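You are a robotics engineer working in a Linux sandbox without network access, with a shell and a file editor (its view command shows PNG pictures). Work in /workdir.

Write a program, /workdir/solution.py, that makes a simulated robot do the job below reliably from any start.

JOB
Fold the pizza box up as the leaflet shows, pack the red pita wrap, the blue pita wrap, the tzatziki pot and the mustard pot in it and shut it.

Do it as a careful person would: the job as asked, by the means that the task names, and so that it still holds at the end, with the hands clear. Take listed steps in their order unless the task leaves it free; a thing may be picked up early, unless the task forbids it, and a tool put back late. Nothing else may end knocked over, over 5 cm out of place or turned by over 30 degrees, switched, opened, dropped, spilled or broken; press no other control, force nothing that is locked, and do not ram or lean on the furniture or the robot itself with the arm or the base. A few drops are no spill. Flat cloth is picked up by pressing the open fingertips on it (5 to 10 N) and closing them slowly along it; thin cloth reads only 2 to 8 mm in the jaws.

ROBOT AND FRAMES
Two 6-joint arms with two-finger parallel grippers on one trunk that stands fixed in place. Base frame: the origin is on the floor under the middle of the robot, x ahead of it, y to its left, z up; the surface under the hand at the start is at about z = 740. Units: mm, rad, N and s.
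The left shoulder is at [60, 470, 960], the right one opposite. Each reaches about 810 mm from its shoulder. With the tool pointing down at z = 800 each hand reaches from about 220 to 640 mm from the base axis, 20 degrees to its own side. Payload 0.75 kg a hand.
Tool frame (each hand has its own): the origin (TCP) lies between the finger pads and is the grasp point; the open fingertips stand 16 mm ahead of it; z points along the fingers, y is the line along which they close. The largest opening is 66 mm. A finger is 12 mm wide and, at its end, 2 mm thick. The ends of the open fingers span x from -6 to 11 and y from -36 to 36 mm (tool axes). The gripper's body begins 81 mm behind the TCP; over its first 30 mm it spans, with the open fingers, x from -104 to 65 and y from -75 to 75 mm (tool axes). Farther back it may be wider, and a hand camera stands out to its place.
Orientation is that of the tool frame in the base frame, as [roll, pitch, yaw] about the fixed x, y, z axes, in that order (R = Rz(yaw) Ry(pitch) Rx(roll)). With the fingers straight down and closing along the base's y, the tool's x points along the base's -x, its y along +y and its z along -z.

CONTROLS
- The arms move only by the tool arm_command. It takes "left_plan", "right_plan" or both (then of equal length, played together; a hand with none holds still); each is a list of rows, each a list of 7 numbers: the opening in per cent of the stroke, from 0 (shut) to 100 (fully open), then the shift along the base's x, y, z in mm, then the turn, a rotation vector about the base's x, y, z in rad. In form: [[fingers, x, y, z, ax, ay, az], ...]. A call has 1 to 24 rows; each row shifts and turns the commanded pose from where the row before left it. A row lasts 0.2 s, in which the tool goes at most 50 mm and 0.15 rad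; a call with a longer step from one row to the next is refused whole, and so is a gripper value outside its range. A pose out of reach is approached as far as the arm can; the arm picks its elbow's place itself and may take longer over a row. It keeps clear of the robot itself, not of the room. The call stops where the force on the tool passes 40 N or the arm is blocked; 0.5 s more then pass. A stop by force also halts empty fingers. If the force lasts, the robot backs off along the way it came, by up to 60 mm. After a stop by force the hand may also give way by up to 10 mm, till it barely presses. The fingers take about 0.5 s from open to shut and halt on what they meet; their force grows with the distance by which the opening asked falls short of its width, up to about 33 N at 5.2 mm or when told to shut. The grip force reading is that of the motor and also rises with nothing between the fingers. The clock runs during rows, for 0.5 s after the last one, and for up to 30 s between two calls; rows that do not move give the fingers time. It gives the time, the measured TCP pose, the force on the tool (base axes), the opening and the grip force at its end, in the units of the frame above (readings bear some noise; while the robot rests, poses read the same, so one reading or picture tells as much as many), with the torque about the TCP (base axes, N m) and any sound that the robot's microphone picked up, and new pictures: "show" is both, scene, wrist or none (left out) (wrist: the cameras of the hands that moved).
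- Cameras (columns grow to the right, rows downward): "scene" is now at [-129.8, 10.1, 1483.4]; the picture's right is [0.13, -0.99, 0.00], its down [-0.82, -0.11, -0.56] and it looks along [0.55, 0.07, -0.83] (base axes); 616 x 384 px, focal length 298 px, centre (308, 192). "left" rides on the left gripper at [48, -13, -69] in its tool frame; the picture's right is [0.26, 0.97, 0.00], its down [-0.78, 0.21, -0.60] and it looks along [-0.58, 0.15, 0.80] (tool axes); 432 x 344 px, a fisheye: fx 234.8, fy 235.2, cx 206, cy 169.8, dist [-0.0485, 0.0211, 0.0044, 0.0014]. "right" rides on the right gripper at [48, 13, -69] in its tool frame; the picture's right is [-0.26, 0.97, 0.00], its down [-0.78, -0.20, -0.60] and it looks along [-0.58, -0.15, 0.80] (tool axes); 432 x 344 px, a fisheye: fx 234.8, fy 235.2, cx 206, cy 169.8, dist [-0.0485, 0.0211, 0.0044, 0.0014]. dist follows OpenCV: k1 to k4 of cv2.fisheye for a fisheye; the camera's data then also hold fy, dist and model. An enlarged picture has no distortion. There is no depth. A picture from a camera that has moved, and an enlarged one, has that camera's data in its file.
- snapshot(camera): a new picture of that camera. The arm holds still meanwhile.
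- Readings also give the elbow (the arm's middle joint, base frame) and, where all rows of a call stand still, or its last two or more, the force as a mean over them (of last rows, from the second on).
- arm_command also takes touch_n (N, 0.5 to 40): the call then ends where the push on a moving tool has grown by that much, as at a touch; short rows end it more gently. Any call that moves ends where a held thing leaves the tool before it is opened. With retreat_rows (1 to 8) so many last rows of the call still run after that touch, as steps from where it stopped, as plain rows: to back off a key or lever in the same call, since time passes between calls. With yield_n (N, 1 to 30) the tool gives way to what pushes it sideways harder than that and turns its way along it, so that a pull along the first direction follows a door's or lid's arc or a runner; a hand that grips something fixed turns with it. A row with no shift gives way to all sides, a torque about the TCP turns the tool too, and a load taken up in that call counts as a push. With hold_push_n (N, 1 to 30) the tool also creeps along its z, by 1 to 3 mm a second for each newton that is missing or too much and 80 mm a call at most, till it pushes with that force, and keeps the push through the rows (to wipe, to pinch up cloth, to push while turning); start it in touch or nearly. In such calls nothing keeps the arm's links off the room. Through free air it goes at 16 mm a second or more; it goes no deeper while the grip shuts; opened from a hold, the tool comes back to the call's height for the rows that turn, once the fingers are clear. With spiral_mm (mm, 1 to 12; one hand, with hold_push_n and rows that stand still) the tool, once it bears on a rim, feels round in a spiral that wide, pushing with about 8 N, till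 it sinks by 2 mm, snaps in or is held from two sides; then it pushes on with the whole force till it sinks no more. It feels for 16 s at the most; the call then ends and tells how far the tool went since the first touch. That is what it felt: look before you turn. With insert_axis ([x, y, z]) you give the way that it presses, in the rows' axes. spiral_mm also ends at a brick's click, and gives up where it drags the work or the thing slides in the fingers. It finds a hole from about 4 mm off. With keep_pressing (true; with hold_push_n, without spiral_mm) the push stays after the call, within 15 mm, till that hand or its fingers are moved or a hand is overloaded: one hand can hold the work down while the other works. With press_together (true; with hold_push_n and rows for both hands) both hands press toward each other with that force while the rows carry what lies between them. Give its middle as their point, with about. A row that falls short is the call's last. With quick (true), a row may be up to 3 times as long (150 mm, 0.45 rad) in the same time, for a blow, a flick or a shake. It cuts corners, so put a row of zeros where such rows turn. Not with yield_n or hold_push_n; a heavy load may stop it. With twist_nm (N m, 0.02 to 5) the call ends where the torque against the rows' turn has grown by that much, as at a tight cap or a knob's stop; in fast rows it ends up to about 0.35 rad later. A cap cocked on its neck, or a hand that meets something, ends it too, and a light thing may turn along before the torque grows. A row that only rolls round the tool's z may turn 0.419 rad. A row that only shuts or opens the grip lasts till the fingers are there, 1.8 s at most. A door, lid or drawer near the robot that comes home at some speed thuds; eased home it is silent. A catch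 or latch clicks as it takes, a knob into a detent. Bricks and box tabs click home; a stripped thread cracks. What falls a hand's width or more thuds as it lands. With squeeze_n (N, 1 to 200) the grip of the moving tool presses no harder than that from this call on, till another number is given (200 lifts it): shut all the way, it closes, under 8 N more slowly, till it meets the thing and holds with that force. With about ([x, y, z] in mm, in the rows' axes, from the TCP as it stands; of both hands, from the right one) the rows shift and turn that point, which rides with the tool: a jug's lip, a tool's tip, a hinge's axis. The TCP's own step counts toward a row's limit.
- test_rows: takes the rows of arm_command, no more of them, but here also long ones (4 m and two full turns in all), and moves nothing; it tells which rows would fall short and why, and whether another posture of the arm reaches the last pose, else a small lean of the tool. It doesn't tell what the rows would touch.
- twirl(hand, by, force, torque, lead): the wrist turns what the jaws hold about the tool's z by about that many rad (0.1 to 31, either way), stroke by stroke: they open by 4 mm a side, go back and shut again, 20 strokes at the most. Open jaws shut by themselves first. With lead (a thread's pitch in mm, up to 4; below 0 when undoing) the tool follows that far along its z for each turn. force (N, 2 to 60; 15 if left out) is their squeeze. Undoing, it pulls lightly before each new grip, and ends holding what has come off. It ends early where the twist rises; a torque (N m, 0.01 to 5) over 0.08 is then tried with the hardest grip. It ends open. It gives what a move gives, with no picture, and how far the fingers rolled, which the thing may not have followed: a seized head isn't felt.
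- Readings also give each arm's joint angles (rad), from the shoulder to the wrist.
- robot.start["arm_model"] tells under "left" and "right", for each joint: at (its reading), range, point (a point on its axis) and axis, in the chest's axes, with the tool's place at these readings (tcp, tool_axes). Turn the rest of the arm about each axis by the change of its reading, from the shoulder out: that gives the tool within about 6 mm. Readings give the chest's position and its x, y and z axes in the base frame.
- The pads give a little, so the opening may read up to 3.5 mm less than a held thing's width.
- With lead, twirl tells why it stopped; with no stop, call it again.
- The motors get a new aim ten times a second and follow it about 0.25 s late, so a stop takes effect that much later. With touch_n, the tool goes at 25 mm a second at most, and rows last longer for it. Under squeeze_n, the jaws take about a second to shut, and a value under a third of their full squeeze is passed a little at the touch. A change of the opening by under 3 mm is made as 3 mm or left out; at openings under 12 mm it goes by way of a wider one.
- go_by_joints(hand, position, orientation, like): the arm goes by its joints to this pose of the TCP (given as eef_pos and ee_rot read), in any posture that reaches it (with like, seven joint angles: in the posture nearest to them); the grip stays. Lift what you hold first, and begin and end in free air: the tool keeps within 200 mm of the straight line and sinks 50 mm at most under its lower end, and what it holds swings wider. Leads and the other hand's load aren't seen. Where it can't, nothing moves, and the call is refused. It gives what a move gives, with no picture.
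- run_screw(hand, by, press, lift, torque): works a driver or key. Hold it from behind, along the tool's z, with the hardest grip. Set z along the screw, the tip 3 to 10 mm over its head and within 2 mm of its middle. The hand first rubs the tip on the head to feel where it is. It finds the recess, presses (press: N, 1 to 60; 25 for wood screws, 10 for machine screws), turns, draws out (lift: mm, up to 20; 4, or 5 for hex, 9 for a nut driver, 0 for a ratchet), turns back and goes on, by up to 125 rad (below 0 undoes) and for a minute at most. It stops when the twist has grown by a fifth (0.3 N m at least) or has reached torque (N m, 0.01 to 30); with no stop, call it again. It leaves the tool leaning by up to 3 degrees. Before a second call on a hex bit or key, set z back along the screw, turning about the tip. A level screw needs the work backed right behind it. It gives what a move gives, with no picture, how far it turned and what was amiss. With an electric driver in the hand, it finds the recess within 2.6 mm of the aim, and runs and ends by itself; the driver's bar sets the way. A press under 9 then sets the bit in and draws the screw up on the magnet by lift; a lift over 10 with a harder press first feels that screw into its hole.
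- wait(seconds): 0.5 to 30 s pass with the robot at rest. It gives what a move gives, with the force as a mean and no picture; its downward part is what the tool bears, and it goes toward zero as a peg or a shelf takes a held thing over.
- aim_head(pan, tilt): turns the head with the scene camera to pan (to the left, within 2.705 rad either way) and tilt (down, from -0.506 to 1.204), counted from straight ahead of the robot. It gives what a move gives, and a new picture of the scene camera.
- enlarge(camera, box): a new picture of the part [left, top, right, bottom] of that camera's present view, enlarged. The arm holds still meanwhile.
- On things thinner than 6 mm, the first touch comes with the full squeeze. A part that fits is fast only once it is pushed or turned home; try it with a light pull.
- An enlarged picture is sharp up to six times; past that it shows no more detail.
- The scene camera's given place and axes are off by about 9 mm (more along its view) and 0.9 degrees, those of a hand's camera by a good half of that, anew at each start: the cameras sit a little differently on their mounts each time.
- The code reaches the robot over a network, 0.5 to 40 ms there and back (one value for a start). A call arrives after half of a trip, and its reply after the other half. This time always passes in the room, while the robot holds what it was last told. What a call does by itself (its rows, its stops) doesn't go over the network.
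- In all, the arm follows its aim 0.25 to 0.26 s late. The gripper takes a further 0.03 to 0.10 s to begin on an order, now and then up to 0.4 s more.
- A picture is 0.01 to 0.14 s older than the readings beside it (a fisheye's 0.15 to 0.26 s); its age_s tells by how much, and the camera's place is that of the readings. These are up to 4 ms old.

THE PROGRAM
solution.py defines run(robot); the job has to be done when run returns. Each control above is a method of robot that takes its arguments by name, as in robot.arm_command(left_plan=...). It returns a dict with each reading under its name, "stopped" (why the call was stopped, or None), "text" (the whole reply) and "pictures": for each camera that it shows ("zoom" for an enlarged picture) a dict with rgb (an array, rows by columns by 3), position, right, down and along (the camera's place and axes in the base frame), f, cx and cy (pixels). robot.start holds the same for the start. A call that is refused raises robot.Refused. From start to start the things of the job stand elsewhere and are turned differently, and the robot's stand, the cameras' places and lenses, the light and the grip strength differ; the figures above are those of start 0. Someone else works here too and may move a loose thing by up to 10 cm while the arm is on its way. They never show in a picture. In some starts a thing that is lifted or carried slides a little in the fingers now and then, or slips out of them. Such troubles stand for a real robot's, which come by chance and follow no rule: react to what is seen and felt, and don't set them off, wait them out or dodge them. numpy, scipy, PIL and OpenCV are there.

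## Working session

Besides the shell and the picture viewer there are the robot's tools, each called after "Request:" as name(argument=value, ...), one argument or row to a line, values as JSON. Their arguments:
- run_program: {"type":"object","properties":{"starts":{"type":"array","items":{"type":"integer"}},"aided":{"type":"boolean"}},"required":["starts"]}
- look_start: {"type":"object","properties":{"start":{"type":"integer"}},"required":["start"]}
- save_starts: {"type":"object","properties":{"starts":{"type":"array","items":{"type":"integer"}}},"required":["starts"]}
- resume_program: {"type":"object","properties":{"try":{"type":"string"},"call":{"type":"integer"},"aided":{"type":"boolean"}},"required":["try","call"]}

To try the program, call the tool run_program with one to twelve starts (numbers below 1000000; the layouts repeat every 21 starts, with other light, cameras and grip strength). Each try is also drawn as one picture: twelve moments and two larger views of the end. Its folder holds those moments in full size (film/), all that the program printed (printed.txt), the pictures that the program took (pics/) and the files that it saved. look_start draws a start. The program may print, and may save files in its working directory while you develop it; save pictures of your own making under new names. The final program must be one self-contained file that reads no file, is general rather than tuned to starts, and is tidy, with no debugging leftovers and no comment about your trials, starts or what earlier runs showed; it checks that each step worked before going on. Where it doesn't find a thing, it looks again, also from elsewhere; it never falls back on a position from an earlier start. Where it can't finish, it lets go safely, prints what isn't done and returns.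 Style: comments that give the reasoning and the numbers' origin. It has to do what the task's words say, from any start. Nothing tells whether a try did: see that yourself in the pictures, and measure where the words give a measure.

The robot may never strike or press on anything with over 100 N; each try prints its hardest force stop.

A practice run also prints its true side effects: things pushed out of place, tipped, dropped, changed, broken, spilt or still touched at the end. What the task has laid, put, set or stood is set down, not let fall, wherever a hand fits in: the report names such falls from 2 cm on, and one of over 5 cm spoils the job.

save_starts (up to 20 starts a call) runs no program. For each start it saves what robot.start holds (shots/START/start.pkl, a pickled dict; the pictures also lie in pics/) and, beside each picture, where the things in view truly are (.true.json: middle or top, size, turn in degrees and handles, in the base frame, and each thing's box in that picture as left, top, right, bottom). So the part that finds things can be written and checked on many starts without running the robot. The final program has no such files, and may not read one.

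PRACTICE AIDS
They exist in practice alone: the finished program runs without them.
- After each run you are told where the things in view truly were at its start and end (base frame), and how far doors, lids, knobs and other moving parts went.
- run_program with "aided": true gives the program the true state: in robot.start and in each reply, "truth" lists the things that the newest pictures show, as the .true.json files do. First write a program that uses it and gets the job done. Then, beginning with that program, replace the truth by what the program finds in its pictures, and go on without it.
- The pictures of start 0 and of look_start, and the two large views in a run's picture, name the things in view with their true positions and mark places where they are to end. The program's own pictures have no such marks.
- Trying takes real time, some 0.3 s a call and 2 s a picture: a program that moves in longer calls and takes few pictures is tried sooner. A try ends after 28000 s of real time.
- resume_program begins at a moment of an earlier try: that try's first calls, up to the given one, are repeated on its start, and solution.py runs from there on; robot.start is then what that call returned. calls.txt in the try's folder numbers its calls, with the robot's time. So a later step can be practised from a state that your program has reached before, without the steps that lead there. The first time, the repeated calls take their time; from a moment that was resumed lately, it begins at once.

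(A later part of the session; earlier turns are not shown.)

```bash
cd /workdir; ls; ls dev; cat dev/core.py
```

```text
__pycache__
dev
pics
runs
shots
solution.py
start0
v
cal.pkl
cal1.py
carve.py
coll.py
core.py
e1.py
e10.py
e2.py
e3.py
e4.py
e5.py
e6.py
e7.py
e8.py
e9.py
err.py
f1.py
fit0.py
fr.py
fr2.py
fr3.py
id1.py
id2.py
id3.py
j.py
last.sh
lay.pkl
lay.py
lf.py
mk.sh
mont.py
montage.py
rect.py
stiff.py
t1.py
vox.npz
import numpy as np, cv2, pickle, json
from scipy.spatial.transform import Rotation as Rot, Slerp
np.set_printoptions(precision=1, suppress=True, linewidth=200)
A=lambda *a: np.array(a[0] if len(a)==1 else a,float)
rad=np.radians; deg=np.degrees
def unit(v): v=np.asarray(v,float); return v/np.linalg.norm(v)
def Rx(a): c,s=np.cos(a),np.sin(a); return np.array([[1,0,0],[0,c,-s],[0,s,c]])
def Ry(a): c,s=np.cos(a),np.sin(a); return np.array([[c,0,s],[0,1,0],[-s,0,c]])
def Rz(a): c,s=np.cos(a),np.sin(a); return np.array([[c,-s,0],[s,c,0],[0,0,1]])
def rexp(v): return cv2.Rodrigues(np.asarray(v,float))[0]
def rlog(R): return Rot.from_matrix(R).as_rotvec()
def frame(z,x=None,y=None):
    z=unit(z)
    if x is not None:
        x=unit(A(x)-z*(z@A(x))); y=np.cross(z,x)
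    else:
        y=unit(A(y)-z*(z@A(y))); x=np.cross(y,z)
    return np.stack([x,y,z],1)
SIDE={'left':1,'right':-1}
UP,OFF,FORE,HAND=300.,59.55,300.,199.7
LINK2TOOL=np.array([[0,0,1],[0,1,0],[-1,0,0.]])
QLO=A(-3.054,-1.815,0.035,-3.054,-1.832,-3.054); QHI=A(3.054,1.221,3.106,3.054,2.199,3.054)
def fk(h,q,full=False):
    s=-SIDE[h]; p0=A(60,470*SIDE[h],960)
    R1=Rz(s*q[0]); R2=R1@Ry(q[1]); p1=p0+R2@A(OFF,0,UP)
    R3=R1@Ry(q[1]+q[2]-np.pi/2); p2=p1+R3[:,0]*FORE
    R4=R3@Rx(s*q[3]); R5=R4@Ry(q[4]); R6=R5@Rx(s*q[5]); p=p2+R6[:,0]*HAND
    R=R6@LINK2TOOL
    if not full: return p,R
    ax=[A(0,0,s),R1[:,1],R1[:,1],s*R3[:,0],R4[:,1],s*R5[:,0]]; pt=[p0,p0,p1,p2,p2,p2]
    J=np.array([np.r_[np.cross(a,p-o),a] for a,o in zip(ax,pt)]).T
    return p,R,J,(p0,p1,p2)
def ik(h,p,R):
    s=-SIDE[h]; w=p-R[:,2]*HAND-A(60,470*SIDE[h],960)
    yaw=np.arctan2(w[1],w[0]); r=np.hypot(w[0],w[1]); L=np.hypot(UP,OFF); d=np.hypot(r,w[2])
    if d>L+FORE-0.5: return None
    up=np.arctan2(w[2],r)+np.arccos((L*L+d*d-FORE**2)/(2*L*d))
    q2=np.pi/2-up-np.arctan2(OFF,UP)
    pitch=np.arctan2(L*np.sin(up)-w[2],r-L*np.cos(up))
    M=(Rz(yaw)@Ry(pitch)).T@R@LINK2TOOL.T
    b=np.arccos(np.clip(M[0,0],-1,1)); a=np.arctan2(M[1,0],-M[2,0]); c=np.arctan2(M[0,1],M[0,2])
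    return A(s*yaw,q2,pitch+np.pi/2-q2,s*a,b,s*c)
def cam_axes(c): return np.stack([c['right'],c['down'],c['along']],1)
def project(c,P,R=None,t=None):
    R=cam_axes(c) if R is None else R; t=c['position'] if t is None else t
    d=(np.asarray(P,float)-t)@R
    if c.get('model')=='fisheye':
        r=np.hypot(d[...,0],d[...,1])+1e-9; th=np.arctan2(r,d[...,2]); k=c['dist']; t2=th*th
        m=th*(1+t2*(k[0]+t2*(k[1]+t2*(k[2]+t2*k[3]))))/r
        return np.stack([c['cx']+c['f']*m*d[...,0],c['cy']+c['fy']*m*d[...,1]],-1)
    return np.stack([c['cx']+c['f']*d[...,0]/d[...,2],c['cy']+c['f']*d[...,1]/d[...,2]],-1)
def rays(c,uv):
    uv=np.asarray(uv,float); x=(uv[...,0]-c['cx'])/c['f']; y=(uv[...,1]-c['cy'])/c.get('fy',c['f'])
    if c.get('model')=='fisheye':
        r=np.hypot(x,y)+1e-9; th=r.copy(); k=c['dist']
        for _ in range(8):
            t2=th*th; th=r/(1+t2*(k[0]+t2*(k[1]+t2*(k[2]+t2*k[3]))))
        return np.stack([np.sin(th)*x/r,np.sin(th)*y/r,np.cos(th)],-1)
    d=np.stack([x,y,np.ones_like(x)],-1); return d/np.linalg.norm(d,axis=-1,keepdims=True)
KJ=A(190,230,200,75,200,20)
SAG=rad(A(0,3.1,.8,1.9,4.5,0))
class Rig:
    def __init__(s,robot,off=None):
        s.robot=robot; s.r=robot.start; s.log=[]; s.truth={}
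        s.off=off or {h:np.zeros(6) for h in SIDE}
        s.play={}; s.des={}; s.ff={}; s.C={}
        s.cg={h:min(100,s.r[h+'_finger_gap']/0.66) for h in SIDE}
        s.scene=s.r.get('pictures',{}).get('scene'); s.note(s.r)
        for h in SIDE: s.reset(h); s.C[h]=s.cmd(h,ik(h,*s.des[h]),np.zeros(3))
    def note(s,r):
        for x in r.get('truth') or []: s.truth[x['name'].replace('pizza box ','')]=dict(x,t=s.r['time_s'])
    def raw(s,h): return A(s.r[h+'_eef_pos']),Rot.from_euler('xyz',s.r[h+'_ee_rot']).as_matrix()
    def pose(s,h): return fk(h,ik(h,*s.raw(h))+s.off[h])
    def reset(s,h): s.des[h]=s.pose(h); s.C[h]=s.raw(h); s.play[h]=np.zeros(6); s.ff[h]=np.zeros(3)
    def trim(s,*hs):
        for h in hs:
            (p,R),(pd,Rd),(pc,Rc)=s.pose(h),s.des[h],s.C[h]; s.C[h]=(pc+p-pd,R@Rd.T@Rc)
    def force(s,h): return A(s.r[h+'_wrist_force'])
    def call(s,name,**kw):
        r=getattr(s.robot,name)(**kw)
        if 'left_eef_pos' in r: s.r=r
        if 'scene' in r.get('pictures',{}): s.scene=r['pictures']['scene']
        s.note(r)
        s.log.append(dict(name=name,kw=kw,r=r,des=dict(s.des),last={k:v for k,v in s.r.items() if k!='pictures'}))
        return r
    def cmd(s,h,q,F,dq=None):
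        p,R,J,_=fk(h,q,True); v=q+J[:3].T@F/1000/KJ
        if dq is not None: s.play[h]=np.clip(dq/rad(.04) if F.any() else s.play[h]+dq/rad(.1),-1,1)
        lever=-(J[2]-110*np.cross(J[3:].T,R[:,2])[:,2])/1000
        return fk(h,v-s.off[h]-SAG*lever+rad(A(.15,.42+1.475*lever[1],.35,.2,.28,.1))*s.play[h])
    def rows(s,paths,step,turn):
        rows={h:[] for h in paths}
        for i in range(max(len(p) for p in paths.values())):
            seg={}
            for h,pa in paths.items():
                p,R,g,F=(*pa[min(i,len(pa)-1)],None)[:4]; p0,R0=s.des[h]; F0=s.ff[h]
                p=p0 if p is None else A(p); R=R0 if R is None else R; s.cg[h]=s.cg[h] if g is None else g
                F=F0 if F is None else A(0,0,-F) if np.isscalar(F) else A(F)
                seg[h]=(p0,R0,p-p0,rlog(R@R0.T),F0,F-F0); s.des[h]=(p,R); s.ff[h]=F
            n=max(1,*[int(np.ceil(max(np.linalg.norm(d)/step,np.linalg.norm(w)/turn,np.linalg.norm(f)/6)-1e-6)) for _,_,d,w,_,f in seg.values()])
            for h,(p0,R0,d,w,F0,f) in seg.items():
                q=ik(h,p0,R0); c=s.C[h]
                for k in range(1,n+1):
                    q1=ik(h,p0+d*k/n,rexp(w*k/n)@R0)
                    if q1 is None or (q1<QLO).any() or (q1>QHI).any() or np.abs(q1-q).max()>1.2: raise ValueError(f'{h} unreachable {p0+d*k/n} {None if q1 is None else deg(q1)}')
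                    c1=s.cmd(h,q1,F0+f*k/n,q1-q); q=q1
                    rows[h].append([float(s.cg[h]),*map(float,c1[0]-c[0]),*map(float,rlog(c1[1]@c[1].T))]); c=c1
                s.C[h]=c
        return rows
    def move(s,step=25,turn=0.1,**kw):
        paths={h:kw.pop(h) for h in SIDE if h in kw}; kw.pop('free',0)
        paths={h:(list(p) if isinstance(p,list) else [p]) for h,p in paths.items()}
        rows=s.rows(paths,step,turn)
        parts=np.max([np.ceil(np.maximum(np.linalg.norm(A(r)[:,1:4],axis=1)/49,np.linalg.norm(A(r)[:,4:],axis=1)/.148)+1e-9) for r in rows.values()],0).astype(int)
        rows={h:[[x[0],*(v/int(k) for v in x[1:])] for x,k in zip(r,parts) for _ in range(k)] for h,r in rows.items()}
        N=len(next(iter(rows.values()))); show=kw.pop('show',None)
        for a in range(0,N,24):
            k={h+'_plan':rows[h][a:a+24] for h in rows}
            if show and a+24>=N: k['show']=show
            r=s.call('arm_command',**k,**kw)
            if 'out of reach' in r['text'] and not r['stopped']: r['stopped']=[l for l in r['text'].split('\n') if 'out of reach' in l][0].replace('out of reach, approached as far as the arm can','')
            if r['stopped']:
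                print('STOP',r['stopped'][:120])
                for h in paths: s.reset(h)
                break
        return r
    def zoom(s,P,w):
        if s.scene is None: s.call('snapshot',camera='scene')
        c=s.scene; u,v=project(c,A(P)); hh=w*384/616
        u=np.clip(u,w,616-w); v=np.clip(v,hh,384-hh)
        return s.call('enlarge',camera='scene',box=[int(u-w),int(v-hh),int(u+w),int(v+hh)])['pictures']['zoom']
    def aim(s,pan,tilt): return s.call('aim_head',pan=pan,tilt=tilt)['pictures']['scene']
    def say(s,tag,*hs,B=None,pt=(0,0,16)):
        for h in hs:
            p,R=s.pose(h); t=p+R@A(pt); d=s.des[h][0]+s.des[h][1]@A(pt)-t; F=s.force(h)
            if B: t=B[1].T@(t-B[0]); d=B[1].T@d; F=B[1].T@F
            print(f"{tag} {h[0]} #{len(s.log)} tip={t} lag={d} r={deg(np.linalg.norm(rlog(s.des[h][1]@R.T))):.1f} F={F} gap={s.r[h+'_finger_gap']}")
    def angles(s,tag=''):
        t=s.r['time_s']; sh=lambda n:''.join(w[0] for w in n.split()[:-1]).upper()+n.split()[-1]
        b=s.truth.get('pizza box')
        print(tag,'|',' '.join(f"{sh(n)}={x['now']:.0f}" for n,x in sorted(s.truth.items()) if 'now' in x and x['t']>=t-.5 and abs(x['now'])>.5),'| box',b and (b['centre'],b['yaw'],b['tilt']))
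    def save(s): pickle.dump(s.log,open('log.pkl','wb'))
OFF4={'left':rad(A(0.05,-0.2,0.56,-0.54,0.01,1.47)),'right':rad(A(0.05,0.14,-0.35,-0.14,-1.25,0.32))}
def true_box(t):
    d={x['name']:x for x in t}; b=d['pizza box']; c=A(b['centre']); c[2]=740
    yaw=rad(b['yaw']-180)
    if 'pizza box lid' in d and abs(d['pizza box lid']['centre'][2]-741)<2:
        Y=c[:2]-A(d['pizza box lid']['centre'])[:2]; yaw=np.arctan2(-Y[0],Y[1])
    return c,Rz(yaw)
import builtins
_out=[]
def print(*a,**k):
    s=' '.join(str(x) for x in a)
    try:
        import __main__
        if getattr(__main__,'__file__','').startswith('/workdir/dev') or __name__=='core': return builtins.print(s)
    except Exception: pass
    with open('out.txt','a') as f: f.write(s+'\n')
```

```bash
cd /workdir; cat dev/f1.py; echo ------; cat dev/j.py; echo ------; cat dev/e7.py; cat dev/mk.sh dev/last.sh
```

```text
UPV=A(0,0,1); EX=A(1,0,0); EY=A(0,1,0); TIP=A(2,0,16)
def tool(lean,tilt,x=None,y=None):
    """fingers pointing down and, by tilt degrees, towards lean"""
    return frame(unit(A(*lean,0))*np.sin(rad(tilt))-UPV*np.cos(rad(tilt)),x=None if x is None else A(*x,0),y=None if y is None else A(*y,0))
def halfw(R,o,s): return abs(R[:,0]@o)*(5+.30*s)+abs(R[:,1]@o)*(2+.39*s)
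def low(R): return 5*abs(R[2,0])+2*abs(R[2,1])
VERB=1
class Job:
    def __init__(s,g): s.g=g; s.c=None
    def look(s):
        s.g.zoom(A(420,60,740),125); t=s.g.log[-1]['r']['truth']; d={x['name']:x for x in t}
        s.c,s.Rb=true_box(t)
        for x in t:
            if 'axis' in x and x['name'].split('box ')[1] in ('front wall','back wall','lid'):
                a=A(x['axis']); a*=np.sign(a@s.Rb[:,0]); y=np.arctan2(a[1],a[0])
                if 'pizza box lid' not in d or abs(d['pizza box lid']['centre'][2]-741)>=2: s.Rb=Rz((y+rad(d['pizza box']['yaw']-180+360*(d['pizza box']['yaw']<0)))/2)
                break
        s.g.angles('look')
    def W(s,p,R,grip=0,F=0,pt=TIP):
        R=s.Rb@R; return (s.c+s.Rb@A(p)-R@pt,R,grip,F if np.isscalar(F) else s.Rb@F)
    def tip(s,h,pt=TIP):
        p,R=s.g.pose(h); return s.Rb.T@(p+R@pt-s.c)
    def rep(s,tag,h):
        g=s.g; g.angles(f"{tag} #{len(g.log)} tip={s.tip(h)} F={s.Rb.T@g.force(h)} gap={g.r[h+'_finger_gap']}")
    def travel(s,**to):
        g=s.g; P={}
        for h,(p,R,grip,*_) in to.items():
            p0,R0=g.des[h]; zs=870; a=A(*p0[:2],max(p0[2],zs)); b=A(*p[:2],max(p[2]+30,zs))
            qa,qb=ik(h,a,R0),ik(h,b,R); n=int(max(np.abs(qa-qb).max()/.12,np.linalg.norm(a-b)/35))+1
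            P[h]=[(a,R0,None,0)]+[(*fk(h,qa+(qb-qa)*k/n),grip,0) for k in range(1,n+1)]+[(p+UPV*d,R,grip,0) for d in (26,20,15)]
        g.move(step=42,turn=.14,**P); e=[g.pose(h)[0]-g.des[h][0] for h in to]; g.trim(*to)
        g.move(step=4,**{h:to[h][:3] for h in to}); e2=[g.pose(h)[0]-g.des[h][0] for h in to]; g.trim(*to)
        if VERB and np.abs(e2).max()>2: print('   travel',*e,*e2)
    def hold(s,h,at,R,F=18):
        s.travel(**{h:s.W((*at,12),R)}); z=3.2+low(R)
        s.g.move(step=6,**{h:[s.W((*at,z),R),s.W((*at,z),R,0,F)]})
    def drag(s,to,yaw=0,F=7):
        g=s.g; at={'left':A(0,70,3.2),'right':A(30,-250,3.2)}
        R={h:tool((.6,-.8*SIDE[h]),20,x=(-.6,.8*SIDE[h])) for h in SIDE}
        c0=s.c; y0=np.arctan2(s.Rb[1,0],s.Rb[0,0]); c1=A(*to,740)
        P=lambda h,k,dz,F:(c0+(c1-c0)*k+Rz(y0+(yaw-y0)*k)@at[h]+UPV*(dz+low(R[h]))-R[h]@TIP,R[h],0,F)
        s.travel(**{h:P(h,0,10,0) for h in SIDE})
        g.move(step=4,**{h:[P(h,0,-2,0),P(h,0,-2,F),P(h,0,-2,F)] for h in SIDE})
        g.move(step=6,**{h:[P(h,k,-2,F) for k in np.linspace(0,1,6)[1:]]+[P(h,1,-2,F)] for h in SIDE})
        for h in SIDE: print('drag',g.pose(h)[0]-g.des[h][0],g.force(h))
        g.move(step=12,**{h:[P(h,1,0,0),P(h,1,30,0)] for h in SIDE})
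    def lift(s,h,dz=30):
        g=s.g; p,R=g.des[h]; g.move(free=False,step=12,**{h:[(p,R,None,0),(p+UPV*dz,R,None,0)]})
    def wait(s,t): s.g.call('wait',seconds=t)
    def arc(s,H,o,L,R,th,depth,out=0,F=(0,0)):
        t=rad(th); e=o*np.cos(t)+UPV*np.sin(t); n=o*np.sin(t)-UPV*np.cos(t)
        side=-R[:,2]*depth-o*halfw(R,o,depth); end=-o*halfw(R,o,0)-UPV*low(R)*.5
        p=H+e*(L+out)+n*1.6-side
        if (p+end-H)@n<1.6: p=p+n*(1.6-(p+end-H)@n); p=p+e*(L+out-depth-(p+end-H)@e)
        p[2]=max(p[2],low(R)+2)
        return s.W(p,R,0,-e*F[0]-n*F[1])
    def pry(s,h,H,o,L,flip,top=46,S=14,Fr=6,N=24,d=7,hold=5):
        """H on the hinge line at table height; flip=+1: tool y points outward"""
        g=s.g; G=L+d; wide=G+6; gap=lambda:g.r[h+'_finger_gap']; z0=2.4
        def P(phi,gp,z=0,F=0,grip=None,Fr=0):
            phi=rad(phi); e=o*np.cos(phi)+UPV*np.sin(phi); R=frame(o*np.sin(phi)-UPV*np.cos(phi),y=flip*e)
            return s.W(H-o*d+UPV*(z+z0),R,gp/.66 if grip is None else grip,-UPV*F-o*Fr,pt=A(2,-flip*gp/2,16))
        tip=lambda k:s.tip(h,A(2,k*flip*gap()/2,16))-H
        roll=lambda:deg(np.arcsin((s.Rb.T@g.pose(h)[1])[:,2]@o))
        def rep(tag):
            t=tip(-1); g.angles(f"{tag} #{len(g.log)} d={-t@o:.1f} z={t[2]:.1f} gap={gap()} gf={g.r[h+'_grip_force']} F={s.Rb.T@g.force(h)} roll={roll():.1f}")
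        s.travel(**{h:P(-6,wide,9)})
        g.move(step=3,**{h:[P(-6,wide,3.4,0),P(-6,wide,3.4,12)]}); zo=tip(1)[2]
        g.move(step=3,turn=.03,**{h:[P(-2.5,wide,0,12),P(1,wide,0,12),P(1,wide,0,12)]}); zi=tip(-1)[2]; z0=zi
        f0=deg(np.arcsin((zo-zi)/gap()))+.5; print(f'  zo={zo:.1f} zi={zi:.1f} f0={f0:.1f} lag={roll()-1:.1f}')
        g.move(step=3,turn=.03,**{h:[P(f0,wide,0,N)]})
        shut=(G-20)/.66
        g.move(step=5,squeeze_n=S,show='wrist',**{h:[P(f0,wide-3,0,N,shut),P(f0,G,0,N,shut,Fr/2),P(f0,G,0,N,shut,Fr),P(f0,G,0,N,shut,Fr)]}); rep('seat')
        a=f0
        for b in (8,top):
            g.move(turn=.07,show='wrist',**{h:[P(f,G,0,np.interp(f,(10,30),(N,18)),shut,Fr) for f in np.linspace(a,b,12 if b<10 else 18)[1:]]}); rep(f'roll {b}'); a=b
            if gap()<L-12: break
        else: s.wait(hold)
        ok=gap()>L-12
        g.move(show='wrist',squeeze_n=200,**{h:[P(a,gp,0,10) for gp in [*np.arange(gap()+4,64,5),66]]+[P(a,66,0,0),P(a,66,10,0),P(a*.6,66,40,0)]}); rep('open')
        return ok
    def fold(s,h,H,o,L,R,a=28,b=128,depth=15):
        g=s.g; P=lambda th,out=0,F=(0,0):s.arc(H,o,L,R,th,depth,out,F)
        s.travel(**{h:P(a,12)})
        g.move(step=6,show='wrist',**{h:[P(a,0,(3,0))]+[P(t,0,(np.interp(t,(60,80),(3,0)),np.interp(t,(a,b),(1,4)))) for t in [*range(a+6,b,6),b]]}); s.rep('fold',h)
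        s.wait(7); g.call('snapshot',camera=h); s.rep('held',h)
        g.move(step=8,free=False,show='wrist',**{h:[P(t) for t in range(b,55,-12)]}); s.rep('back',h)
        s.lift(h,60)
    def sides(s):
        s.hold('right',(0,-80),tool((.3,.95),35,x=(-.3,-.95))); s.look()
        for sg,R in ((-1,tool((0,-1),15,x=(-1,0))),(1,tool((0,-1),25,x=(1,0)))):
            for k in range(3):
                if s.pry('left',A(sg*101.5,45,0),sg*EX,49.7,-sg): break
            s.look(); s.fold('left',A(sg*101.5,25,1.6),sg*EX,49.7,R)
        s.lift('right'); s.park(); s.look()
    def park(s,*hs):
        s.travel(**{h:(A(330,470*SIDE[h],950),tool((1,0),0,x=(-1,0)),0) for h in hs or SIDE})
def run(robot):
    g=Rig(robot,OFF4); j=Job(g)
    try: job(g,j)
    finally: g.save()
------
def job(g,j):
    j.park(); j.look(); j.drag((403,140),rad(0)); j.park(); j.look()
    j.pry('left',A(-101.5,0,0),-EX,49.7,1); j.look()
    j.pry('left',A(101.5,45,0),EX,49.7,-1); j.look()
    j.pry('left',A(0,155.7,0),EY,55.3,1,d=4); j.park('left'); j.look()
    j.pry('right',A(0,-358.6,0),-EY,41.9,-1); j.look()
    j.pry('right',A(-97,-275,0),-EX,39.7,-1); j.look()
    j.pry('right',A(97,-290,0),EX,39.7,1); j.park(); j.look()
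------
UPV=A(0,0,1)
def run(robot):
    g=Rig(robot,OFF4)
    try: job(g)
    finally: g.save()
def box(g):
    g.zoom(A(420,80,740),125); return true_box(g.log[-1]['r']['truth'])
def job(g):
    g.aim(0.2,0.95)
    g.move(left=(A(300,300,950),frame([0,0,-1],x=[-1,-.3,0]),100),right=(A(330,-380,1000),frame([0,0,-1],x=[-1,0,0]),100))
    h='left'; sg=-1
    def setup(Y):
        B=box(g); c,Rb=B; o=Rb@A(sg,0,0); H=c+Rb@A(sg*101.5,Y,3.2)
        def P(phi,gap,d,z=0,F=0,grip=None,L=0):
            phi=rad(phi); zt=o*np.sin(phi)-UPV*np.cos(phi); e=o*np.cos(phi)+UPV*np.sin(phi)
            R=frame(zt,y=-sg*e)
            return (H-o*d+UPV*(z-.8)+e*gap/2-R@A(2.5,0,16),R,gap/.66 if grip is None else grip,-UPV*F-o*L)
        def rep(tag):
            gap=g.r[h+'_finger_gap']; p,R=g.pose(h); t=p+R@A(2.5,sg*gap/2,16)-H
            print(f"{tag} #{len(g.log)} th={g.truth['right side']['now']} d={-t@o:.1f} z={t[2]:.1f} gap={gap} gf={g.r[h+'_grip_force']} F={g.force(h)} roll={deg(np.arcsin(R[:,2]@o)):.1f}",g.truth['pizza box']['centre'],g.truth['pizza box']['tilt'])
        return P,rep
    gap=lambda:g.r[h+'_finger_gap']
    def opening(phi,F=6):
        g.move(left=[P(phi,gp,d,0,F) for gp in [*np.arange(gap()+4,64,5),66]],show='wrist'); rep('open')
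    for k in range(3):
        P,rep=setup(0); d=8; N=10
        g.move(left=P(-2.5,66,d,30),squeeze_n=200); g.go(left=P(-2.5,66,d,7))
        g.move(left=[P(-2.5,66,d,0,0),P(-2.5,66,d,0,3),P(-2.5,62,d,0,3),P(-2.5,58,d-1,0,3),P(-2.5,54,d-3,0,3),P(-2.5,50,d-7,0,3),P(-2.5,46,-2,0,4,40),P(-2.5,46,-2,0,4,40),P(-2.5,46,-2,0,4,40)],step=5,squeeze_n=20,show='wrist'); rep('seat')
        d=-2
        g.move(left=[P(f,46,d,0,N,40,4) for f in (-2.5,-2,-1.5,-1,-.5,0,.5,1,2,3,4,5)],step=3,show='wrist'); rep('pinch')
        for a,b in ((5,14),(14,30),(30,46)):
            g.move(left=[P(f,46,d,0,N,40,4) for f in np.arange(a,b,2.)+2],turn=.07,show='wrist'); rep(f'roll {b}')
            if gap()<40: break
        else: break
        opening(b); g.move(left=[P(b,66,d,5,0),P(0,66,d,30,0)])
    opening(46)
    d=4
    P,rep=(g.move(left=[P(46,66,-2,5,0),P(0,66,d,40,0)]),setup(0))[1]
    g.move(left=[P(0,66,d,5,0),P(0,66,d,0,6)],step=8,show='wrist'); rep('again')
    g.move(left=[P(0,gp,d,0,8) for gp in (62,58,54,50)],squeeze_n=10,show='wrist'); rep('close')
    g.move(left=[P(f,50-f*.3,d,0,8,0) for f in range(5,41,5)],show='wrist'); rep('roll 40')
    g.zoom(g.pose(h)[0],75)
    opening(40)
    for phi in (0,15,30,45):
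        g.move(left=[P(0,66,d,0,6)],show='wrist'); rep('again')
        g.move(left=[P(phi*min(1,(66-gp)/40),gp,d,0,6) for gp in range(63,d+3,-3)],squeeze_n=15,show='wrist'); rep(f'close {phi}')
        for i in range(1): g.move(left=[P(phi,gap(),d,0,6,0)]*4,show='wrist'); rep(f'close {phi}')
        g.zoom(g.pose(h)[0],75)
        opening(phi)
    g.move(left=[P(phi,66,d,3,0),P(20,66,d,10,0),P(20,66,d,100)],show='wrist'); rep('away')
    g.move(left=(A(300,400,950),frame([0,0,-1],x=[-1,-.3,0]),100))
    box(g); g.angles()
    g.call('wait',seconds=30); box(g); g.angles()
#!/bin/bash
cd /workdir; cat "${@/#/dev/}" > solution.py; python3 -m py_compile solution.py
#!/bin/bash
ls -d /workdir/runs/*/ | sort | tail -1 | sed 's:/$::'
```

View /workdir/v/leaf.png

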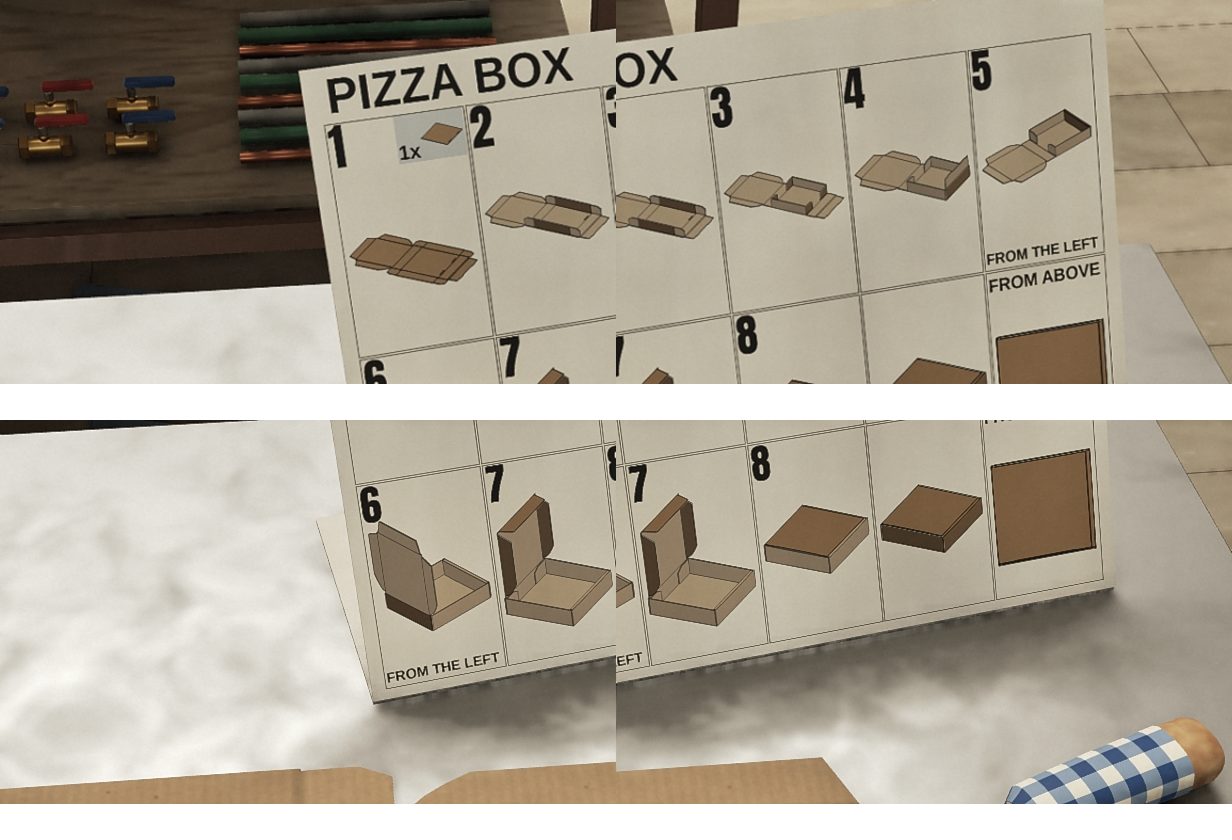

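```bash
cd /workdir; cat $(dev/last.sh)/out.txt; ls $(dev/last.sh) $(dev/last.sh)/pics | head -60; cat dev/coll.py; cat dev/fit0.py; cat dev/mont.py
```

```text
look |  | box ([421.0, 130.0, 741.0], 180.0, 0)
drag [ 3.7 -1.5  1.9] [ 5.  -2.3  4.2]
drag [ 5.2 -4.6  2.5] [ 2.4 -1.5  6.1]
look |  | box ([409.0, 136.0, 742.0], 180.0, 0)
  zo=-0.0 zi=2.3 f0=-1.7 lag=0.2
seat #19 d=4.3 z=2.5 gap=56.3 gf=12.1 F=[-7.3  1.1 20.6] roll=-1.5 |  | box ([408.0, 137.0, 741.0], 180.0, 0)
roll 8 #20 d=4.9 z=2.3 gap=56.0 gf=12.1 F=[-9.8  4.9 25.9] roll=8.1 | Rside=12 | box ([408.0, 137.0, 741.0], 180.0, 0)
roll 46 #21 d=2.2 z=3.4 gap=36.2 gf=0.2 F=[-3.6 -0.8  9.9] roll=46.1 | Rside=4 | box ([405.0, 138.0, 741.0], 180.0, 0)
open #22 d=7.1 z=40.8 gap=65.9 gf=0.2 F=[ 4.9 -4.2 -1.8] roll=28.0 | Rside=4 | box ([411.0, 134.0, 741.0], 180.0, 0)
look | Rside=4 | box ([411.0, 134.0, 741.0], 180.0, 0)
  zo=-0.8 zi=1.7 f0=-1.7 lag=-0.3
seat #29 d=8.1 z=1.8 gap=54.4 gf=12.9 F=[16.3 -5.8 23.7] roll=-1.9 | Rside=4 | box ([411.0, 134.0, 741.0], 180.0, 0)
roll 8 #30 d=10.7 z=1.9 gap=53.1 gf=11.8 F=[10.5 -2.5 20.5] roll=7.4 | Lside=11 Rside=4 | box ([407.0, 134.0, 741.0], 180.0, 0)
/workdir/runs/034_start4:
calls.txt
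film
film.png
log.pkl
out.txt
pics
printed.txt
solution.py

/workdir/runs/034_start4/pics:
008_scene.json
008_scene.png
009_zoom.json
009_zoom.png
020_zoom.json
020_zoom.png
029_left.json
029_left.png
030_left.json
030_left.png
032_left.json
032_left.png
033_left.json
033_left.png
035_zoom.json
035_zoom.png
042_left.json
042_left.png
043_left.json
043_left.png
from core import *
from scipy.spatial import cKDTree, ConvexHull
def hexa(lo,hi):   # two rectangles (x0,x1,y0,y1,z)
    return A([[x,y,r[4]] for r in (lo,hi) for x in r[:2] for y in r[2:4]])
def pieces(h,gap):
    g=gap/2; P={}
    for s in (1,-1):
        P['finger%+d'%s]=hexa((-3,7,s*g,s*(g+2),16),(-25,25,s*(g+2),s*(g+28),-50))
        P['carr%+d'%s]=hexa((-25,25,s*(g+2),s*(g+28),-50),(-25,25,s*(g+2),s*(g+28),-70))
    P['bar']=hexa((-30,30,-75,75,-66),(-30,30,-75,75,-100))
    P['d405']=hexa((-112,-65,-25,25,-90),(-112,-65,-25,25,-138)); P['neck']=hexa((-70,-20,-15,15,-105),(-70,-20,-15,15,-128))
    y=-14*SIDE[h]; P['cam']=hexa((30,65,y-11,y+11,-66),(30,65,y-11,y+11,-92))
    P['wrist']=hexa((-32,32,-32,32,-100),(-32,32,-32,32,-230))
    return P
def surf(V,d=6):
    V=V.reshape(2,2,2,3); n=[max(2,int(np.linalg.norm(np.diff(V,axis=a),axis=-1).max()/d)+2) for a in range(3)]
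    u,v,w=np.meshgrid(*[np.linspace(0,1,k) for k in n],indexing='ij'); m=(u%1==0)|(v%1==0)|(w%1==0); u,v,w=u[m],v[m],w[m]
    return sum(V[i,j,k]*((u if i else 1-u)*(v if j else 1-v)*(w if k else 1-w))[:,None] for i in (0,1) for j in (0,1) for k in (0,1))
_c={}
def handpts(h,gap):
    k=(h,round(gap))
    if k not in _c:
        P={n:surf(V) for n,V in pieces(h,k[1]).items()}; _c[k]=(np.vstack(list(P.values())),np.concatenate([[n]*len(v) for n,v in P.items()]))
    return _c[k]
def armpts(h,p,R,gap):
    P,N=handpts(h,gap); P=P@R.T+p; q=ik(h,p,R)
    if q is None: return P,N
    _,_,_,(p0,p1,p2)=fk(h,q,True); z=unit(p2-p1); F=frame(z,x=[.01,.02,1])
    V=surf(hexa((-32,32,-32,32,-20),(-32,32,-32,32,320)),10)@F.T+p1
    return np.vstack([P,V]),np.r_[N,['fore']*len(V)]
def clear(L,R):
    a,na=armpts('left',*L); b,nb=armpts('right',*R); d,j=cKDTree(b).query(a); i=d.argmin()
    return round(d[i],1),na[i],nb[j[i]]
def reach(h,p,R):
    q=ik(h,p,R)
    return None if q is None else deg(np.minimum(q-QLO,QHI-q)).min().round()
from core import *
from scipy.ndimage import map_coordinates
HALF=[(0,211),(40,211),(41,214),(73,214),(74,211),(96.5,211),(99.8,157.5),(103,157.5),(105,164.5),(140.5,164.5),(149.7,144),(149.7,105),(151.2,105),(151.2,-105),(149.7,-105),(149.7,-141),(140.5,-161),(104.5,-161),(103,-157.3),(98.3,-157.3),(98.3,-163),(108,-167),(119,-178),(129,-193),(136.7,-208),(136.7,-337.5),(98.3,-352),(98.3,-360.3),(91.5,-360.3),(80.5,-400.5),(0,-400.5)]
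OUT=A(HALF+[(-x,y) for x,y in HALF[-2:0:-1]])
def samples(poly,step,closed=True,minlen=10):
    P=[];T=[];I=[]
    for i in range(len(poly)-(not closed)):
        a,b=poly[i],poly[(i+1)%len(poly)]; L=np.linalg.norm(b-a)
        if L<minlen: continue
        n=max(1,int(L/step))
        for k in range(n): P.append(a+(b-a)*(k+.5)/n); T.append((b-a)/L); I.append(i)
    return A(P),A(T),np.array(I)
P2,T2,IDX=samples(OUT,5); N2=np.c_[-T2[:,1],T2[:,0]]   # outward (polygon is clockwise)
EP=np.c_[P2,np.full(len(P2),3.2)]; EN=np.c_[N2,0*P2[:,0]]; ET=np.c_[T2,0*P2[:,0]]
CRE=[((101.5,100),(101.5,-100)),((-101.5,100),(-101.5,-100)),((-98,-106.5),(98,-106.5)),((-94,-155.6),(94,-155.6)),((97,-170),(97,-350)),((-97,-170),(-97,-350)),((-88,-358.6),(88,-358.6)),((-34,106.5),(34,106.5)),((-96,159),(96,159))]
cp=[samples(A(c),8,False) for c in CRE]; CP=np.vstack([c[0] for c in cp]); CT=np.vstack([c[1] for c in cp])
CP=np.c_[CP,np.full(len(CP),3.2)]; CT=np.c_[CT,0*CT[:,0]]
def feats(c):
    f=cv2.GaussianBlur(c['rgb'].astype('f'),(0,0),0.8); l=f.mean(2)
    br=(f[...,0]-f[...,2]); ch=br/(f[...,0]+f[...,2]+10)
    card=(ch>0.17)&(l>50); lv=np.median(br[card]) if card.any() else 60; ll=np.median(l[card]) if card.any() else 100
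    dark=cv2.morphologyEx((l<0.42*ll).astype('u1'),cv2.MORPH_OPEN,np.ones((4,4),'u1'))
    return br/lv,np.log(l+5),cv2.dilate(dark,np.ones((7,7),'u1'))
def measure(c,F,R,t,w,Bw):
    br,lg,dark=F; out=[]; H,W=br.shape; s=np.arange(-w-4,w+4.1,.5)
    for kind,(P,T) in enumerate(((EP,ET),(CP,CT))):
        if kind and w>8: continue
        Pw=P@Bw[1].T+Bw[0]; u=project(c,Pw,R,t); tt=project(c,Pw+T@Bw[1].T,R,t)-u; sc=np.linalg.norm(tt,axis=1); tt/=sc[:,None]
        n=np.c_[tt[:,1],-tt[:,0]]
        ok=(u[:,0]>3)&(u[:,1]>3)&(u[:,0]<W-4)&(u[:,1]<H-4)&(((Pw-t)@R)[:,2]>0)
        xy=u[:,None]+s[None,:,None]*n[:,None]
        g=lambda im,o=1: map_coordinates(im,[xy[...,1],xy[...,0]],order=o,mode='nearest')
        bad=g(dark,0)>0
        if kind==0:
            v=g(br); k=3; d=np.zeros_like(v); d[:,k:-k]=v[:,:-2*k]-v[:,2*k:]; thr=0.3
        else:
            v=sum(map_coordinates(lg,[xy[...,1]+j*tt[:,1:],xy[...,0]+j*tt[:,:1]],order=1,mode='nearest') for j in (-3,-1.5,0,1.5,3))/5
            k=8; d=np.zeros_like(v); d[:,k:-k]=np.minimum(v[:,:-2*k],v[:,2*k:])*.5+.25*(v[:,:-2*k]+v[:,2*k:])-v[:,k:-k]; thr=0.035
        d[bad]=0; d[:,np.abs(s)>w]=0
        j=np.clip((d*(1-.4*(s/w)**2)).argmax(1),1,len(s)-2); i=np.arange(len(j))
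        a,b,e=d[i,j-1],d[i,j],d[i,j+1]; off=s[j]+.5*np.clip(.5*(a-e)/(a-2*b+e-1e-9),-1,1)
        ok&=(b>thr)&(a>0)&(e>0)&~bad[:,len(s)//2]
        out.append((P[ok],(u+off[:,None]*n)[ok],n[ok],np.full(ok.sum(),1. if kind==0 else .5),np.where(ok)[0]+kind*10000))
    return [np.concatenate(x) for x in zip(*out)]
def fitcam(c,Bw,R=None,t=None,ws=(30,30,22,15,10,7,5,3,3)):
    F=feats(c); R0=cam_axes(c) if R is None else R; t0=c['position'] if t is None else t; x=np.zeros(6)
    S=A(15,15,15,.07,.07,.07)
    for w in ws:
        P,U,N,wt,ids=measure(c,F,rexp(x[3:])@R0,t0+x[:3],w,Bw); Pw=P@Bw[1].T+Bw[0]
        res=lambda x:((project(c,Pw,rexp(x[3:])@R0,t0+x[:3])-U)*N).sum(1)
        for it in range(5):
            r=res(x); J=np.stack([(res(x+np.eye(6)[k]*S*1e-3)-r)/1e-3 for k in range(6)],1)
            sg=max(.5,w/5); W=wt/(1+(r/sg)**2)/sg**2/4
            Hh=J.T@(J*W[:,None])+np.eye(6); x=x-S*np.linalg.solve(Hh,J.T@(W*r)+x/S)
    r=res(x)
    return dict(R=rexp(x[3:])@R0,t=t0+x[:3],x=x,n=len(r),rms=np.median(np.abs(r)),sd=S*np.sqrt(np.diag(np.linalg.inv(Hh))),U=U,r=r,ids=ids,P=P,N=N)
def draw(c,Bw,R,t,U=None):
    im=c['rgb'].copy()
    for u in project(c,np.vstack([EP,CP])@Bw[1].T+Bw[0],R,t): 
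        if np.abs(u).max()<2000: cv2.circle(im,tuple(np.round(u).astype(int)),1,(0,0,255),-1)
    if U is not None:
        for u in U: im[int(np.clip(round(u[1]),0,im.shape[0]-1)),int(np.clip(round(u[0]),0,im.shape[1]-1))]=(0,255,0)
    return im
def montage(ims,cols,f):
    from PIL import Image
    w=max(i.shape[1] for i in ims); h=max(i.shape[0] for i in ims); M=np.zeros((h*((len(ims)+cols-1)//cols),w*cols,3),'u1')
    for i,im in enumerate(ims): M[h*(i//cols):h*(i//cols)+im.shape[0],w*(i%cols):w*(i%cols)+im.shape[1]]=im
    Image.fromarray(M).save(f)
if __name__=='__main__':
    data={}
    for st in [17,4,25]:
        log=pickle.load(open(f'/workdir/runs/005_start{st}/log.pkl','rb'))
        Bw=true_box(json.load(open(f'/workdir/shots/{st}/pics/000_scene.true.json'))['things']); ims=[]; data[st]=[]
        for e in log:
            for h,c in e['r'].get('pictures',{}).items():
                if h not in SIDE: continue
                f=fitcam(c,Bw); r=e['r']; p=A(r[h+'_eef_pos']); R=Rot.from_euler('xyz',r[h+'_ee_rot']).as_matrix()
                dR=rexp(f['x'][3:]); dp=f['t']+dR@(p-c['position'])-p
                data[st].append((h,r,c,f,Bw))
                if st==17: print(h[0],f['n'],round(f['rms'],2),'dp',dp,'dw tool',R.T@deg(f['x'][3:]),'sd',f['sd'][:3].max().round(1),'q',deg(np.delete(r[h+'_joint angles'],2)).round())
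                ims.append(draw(c,Bw,f['R'],f['t'],f['U']))
        if st==17: montage(ims[:4]+ims[16:20],4,'/workdir/v/a.png')
    pickle.dump(data,open('/workdir/dev/cal.pkl','wb'))
import sys
from PIL import Image,ImageDraw
out=sys.argv[1]; cols=int(sys.argv[2]); fs=sys.argv[3:]
ims=[Image.open(f).convert('RGB') for f in fs]
w=max(i.width for i in ims); h=max(i.height for i in ims)
M=Image.new('RGB',(w*cols,h*((len(ims)+cols-1)//cols)))
for i,im in enumerate(ims):
    ImageDraw.Draw(im).text((4,4),fs[i].split('/')[-1],fill=(255,0,0))
    M.paste(im,(w*(i%cols),h*(i//cols)))
M.save(out)
```

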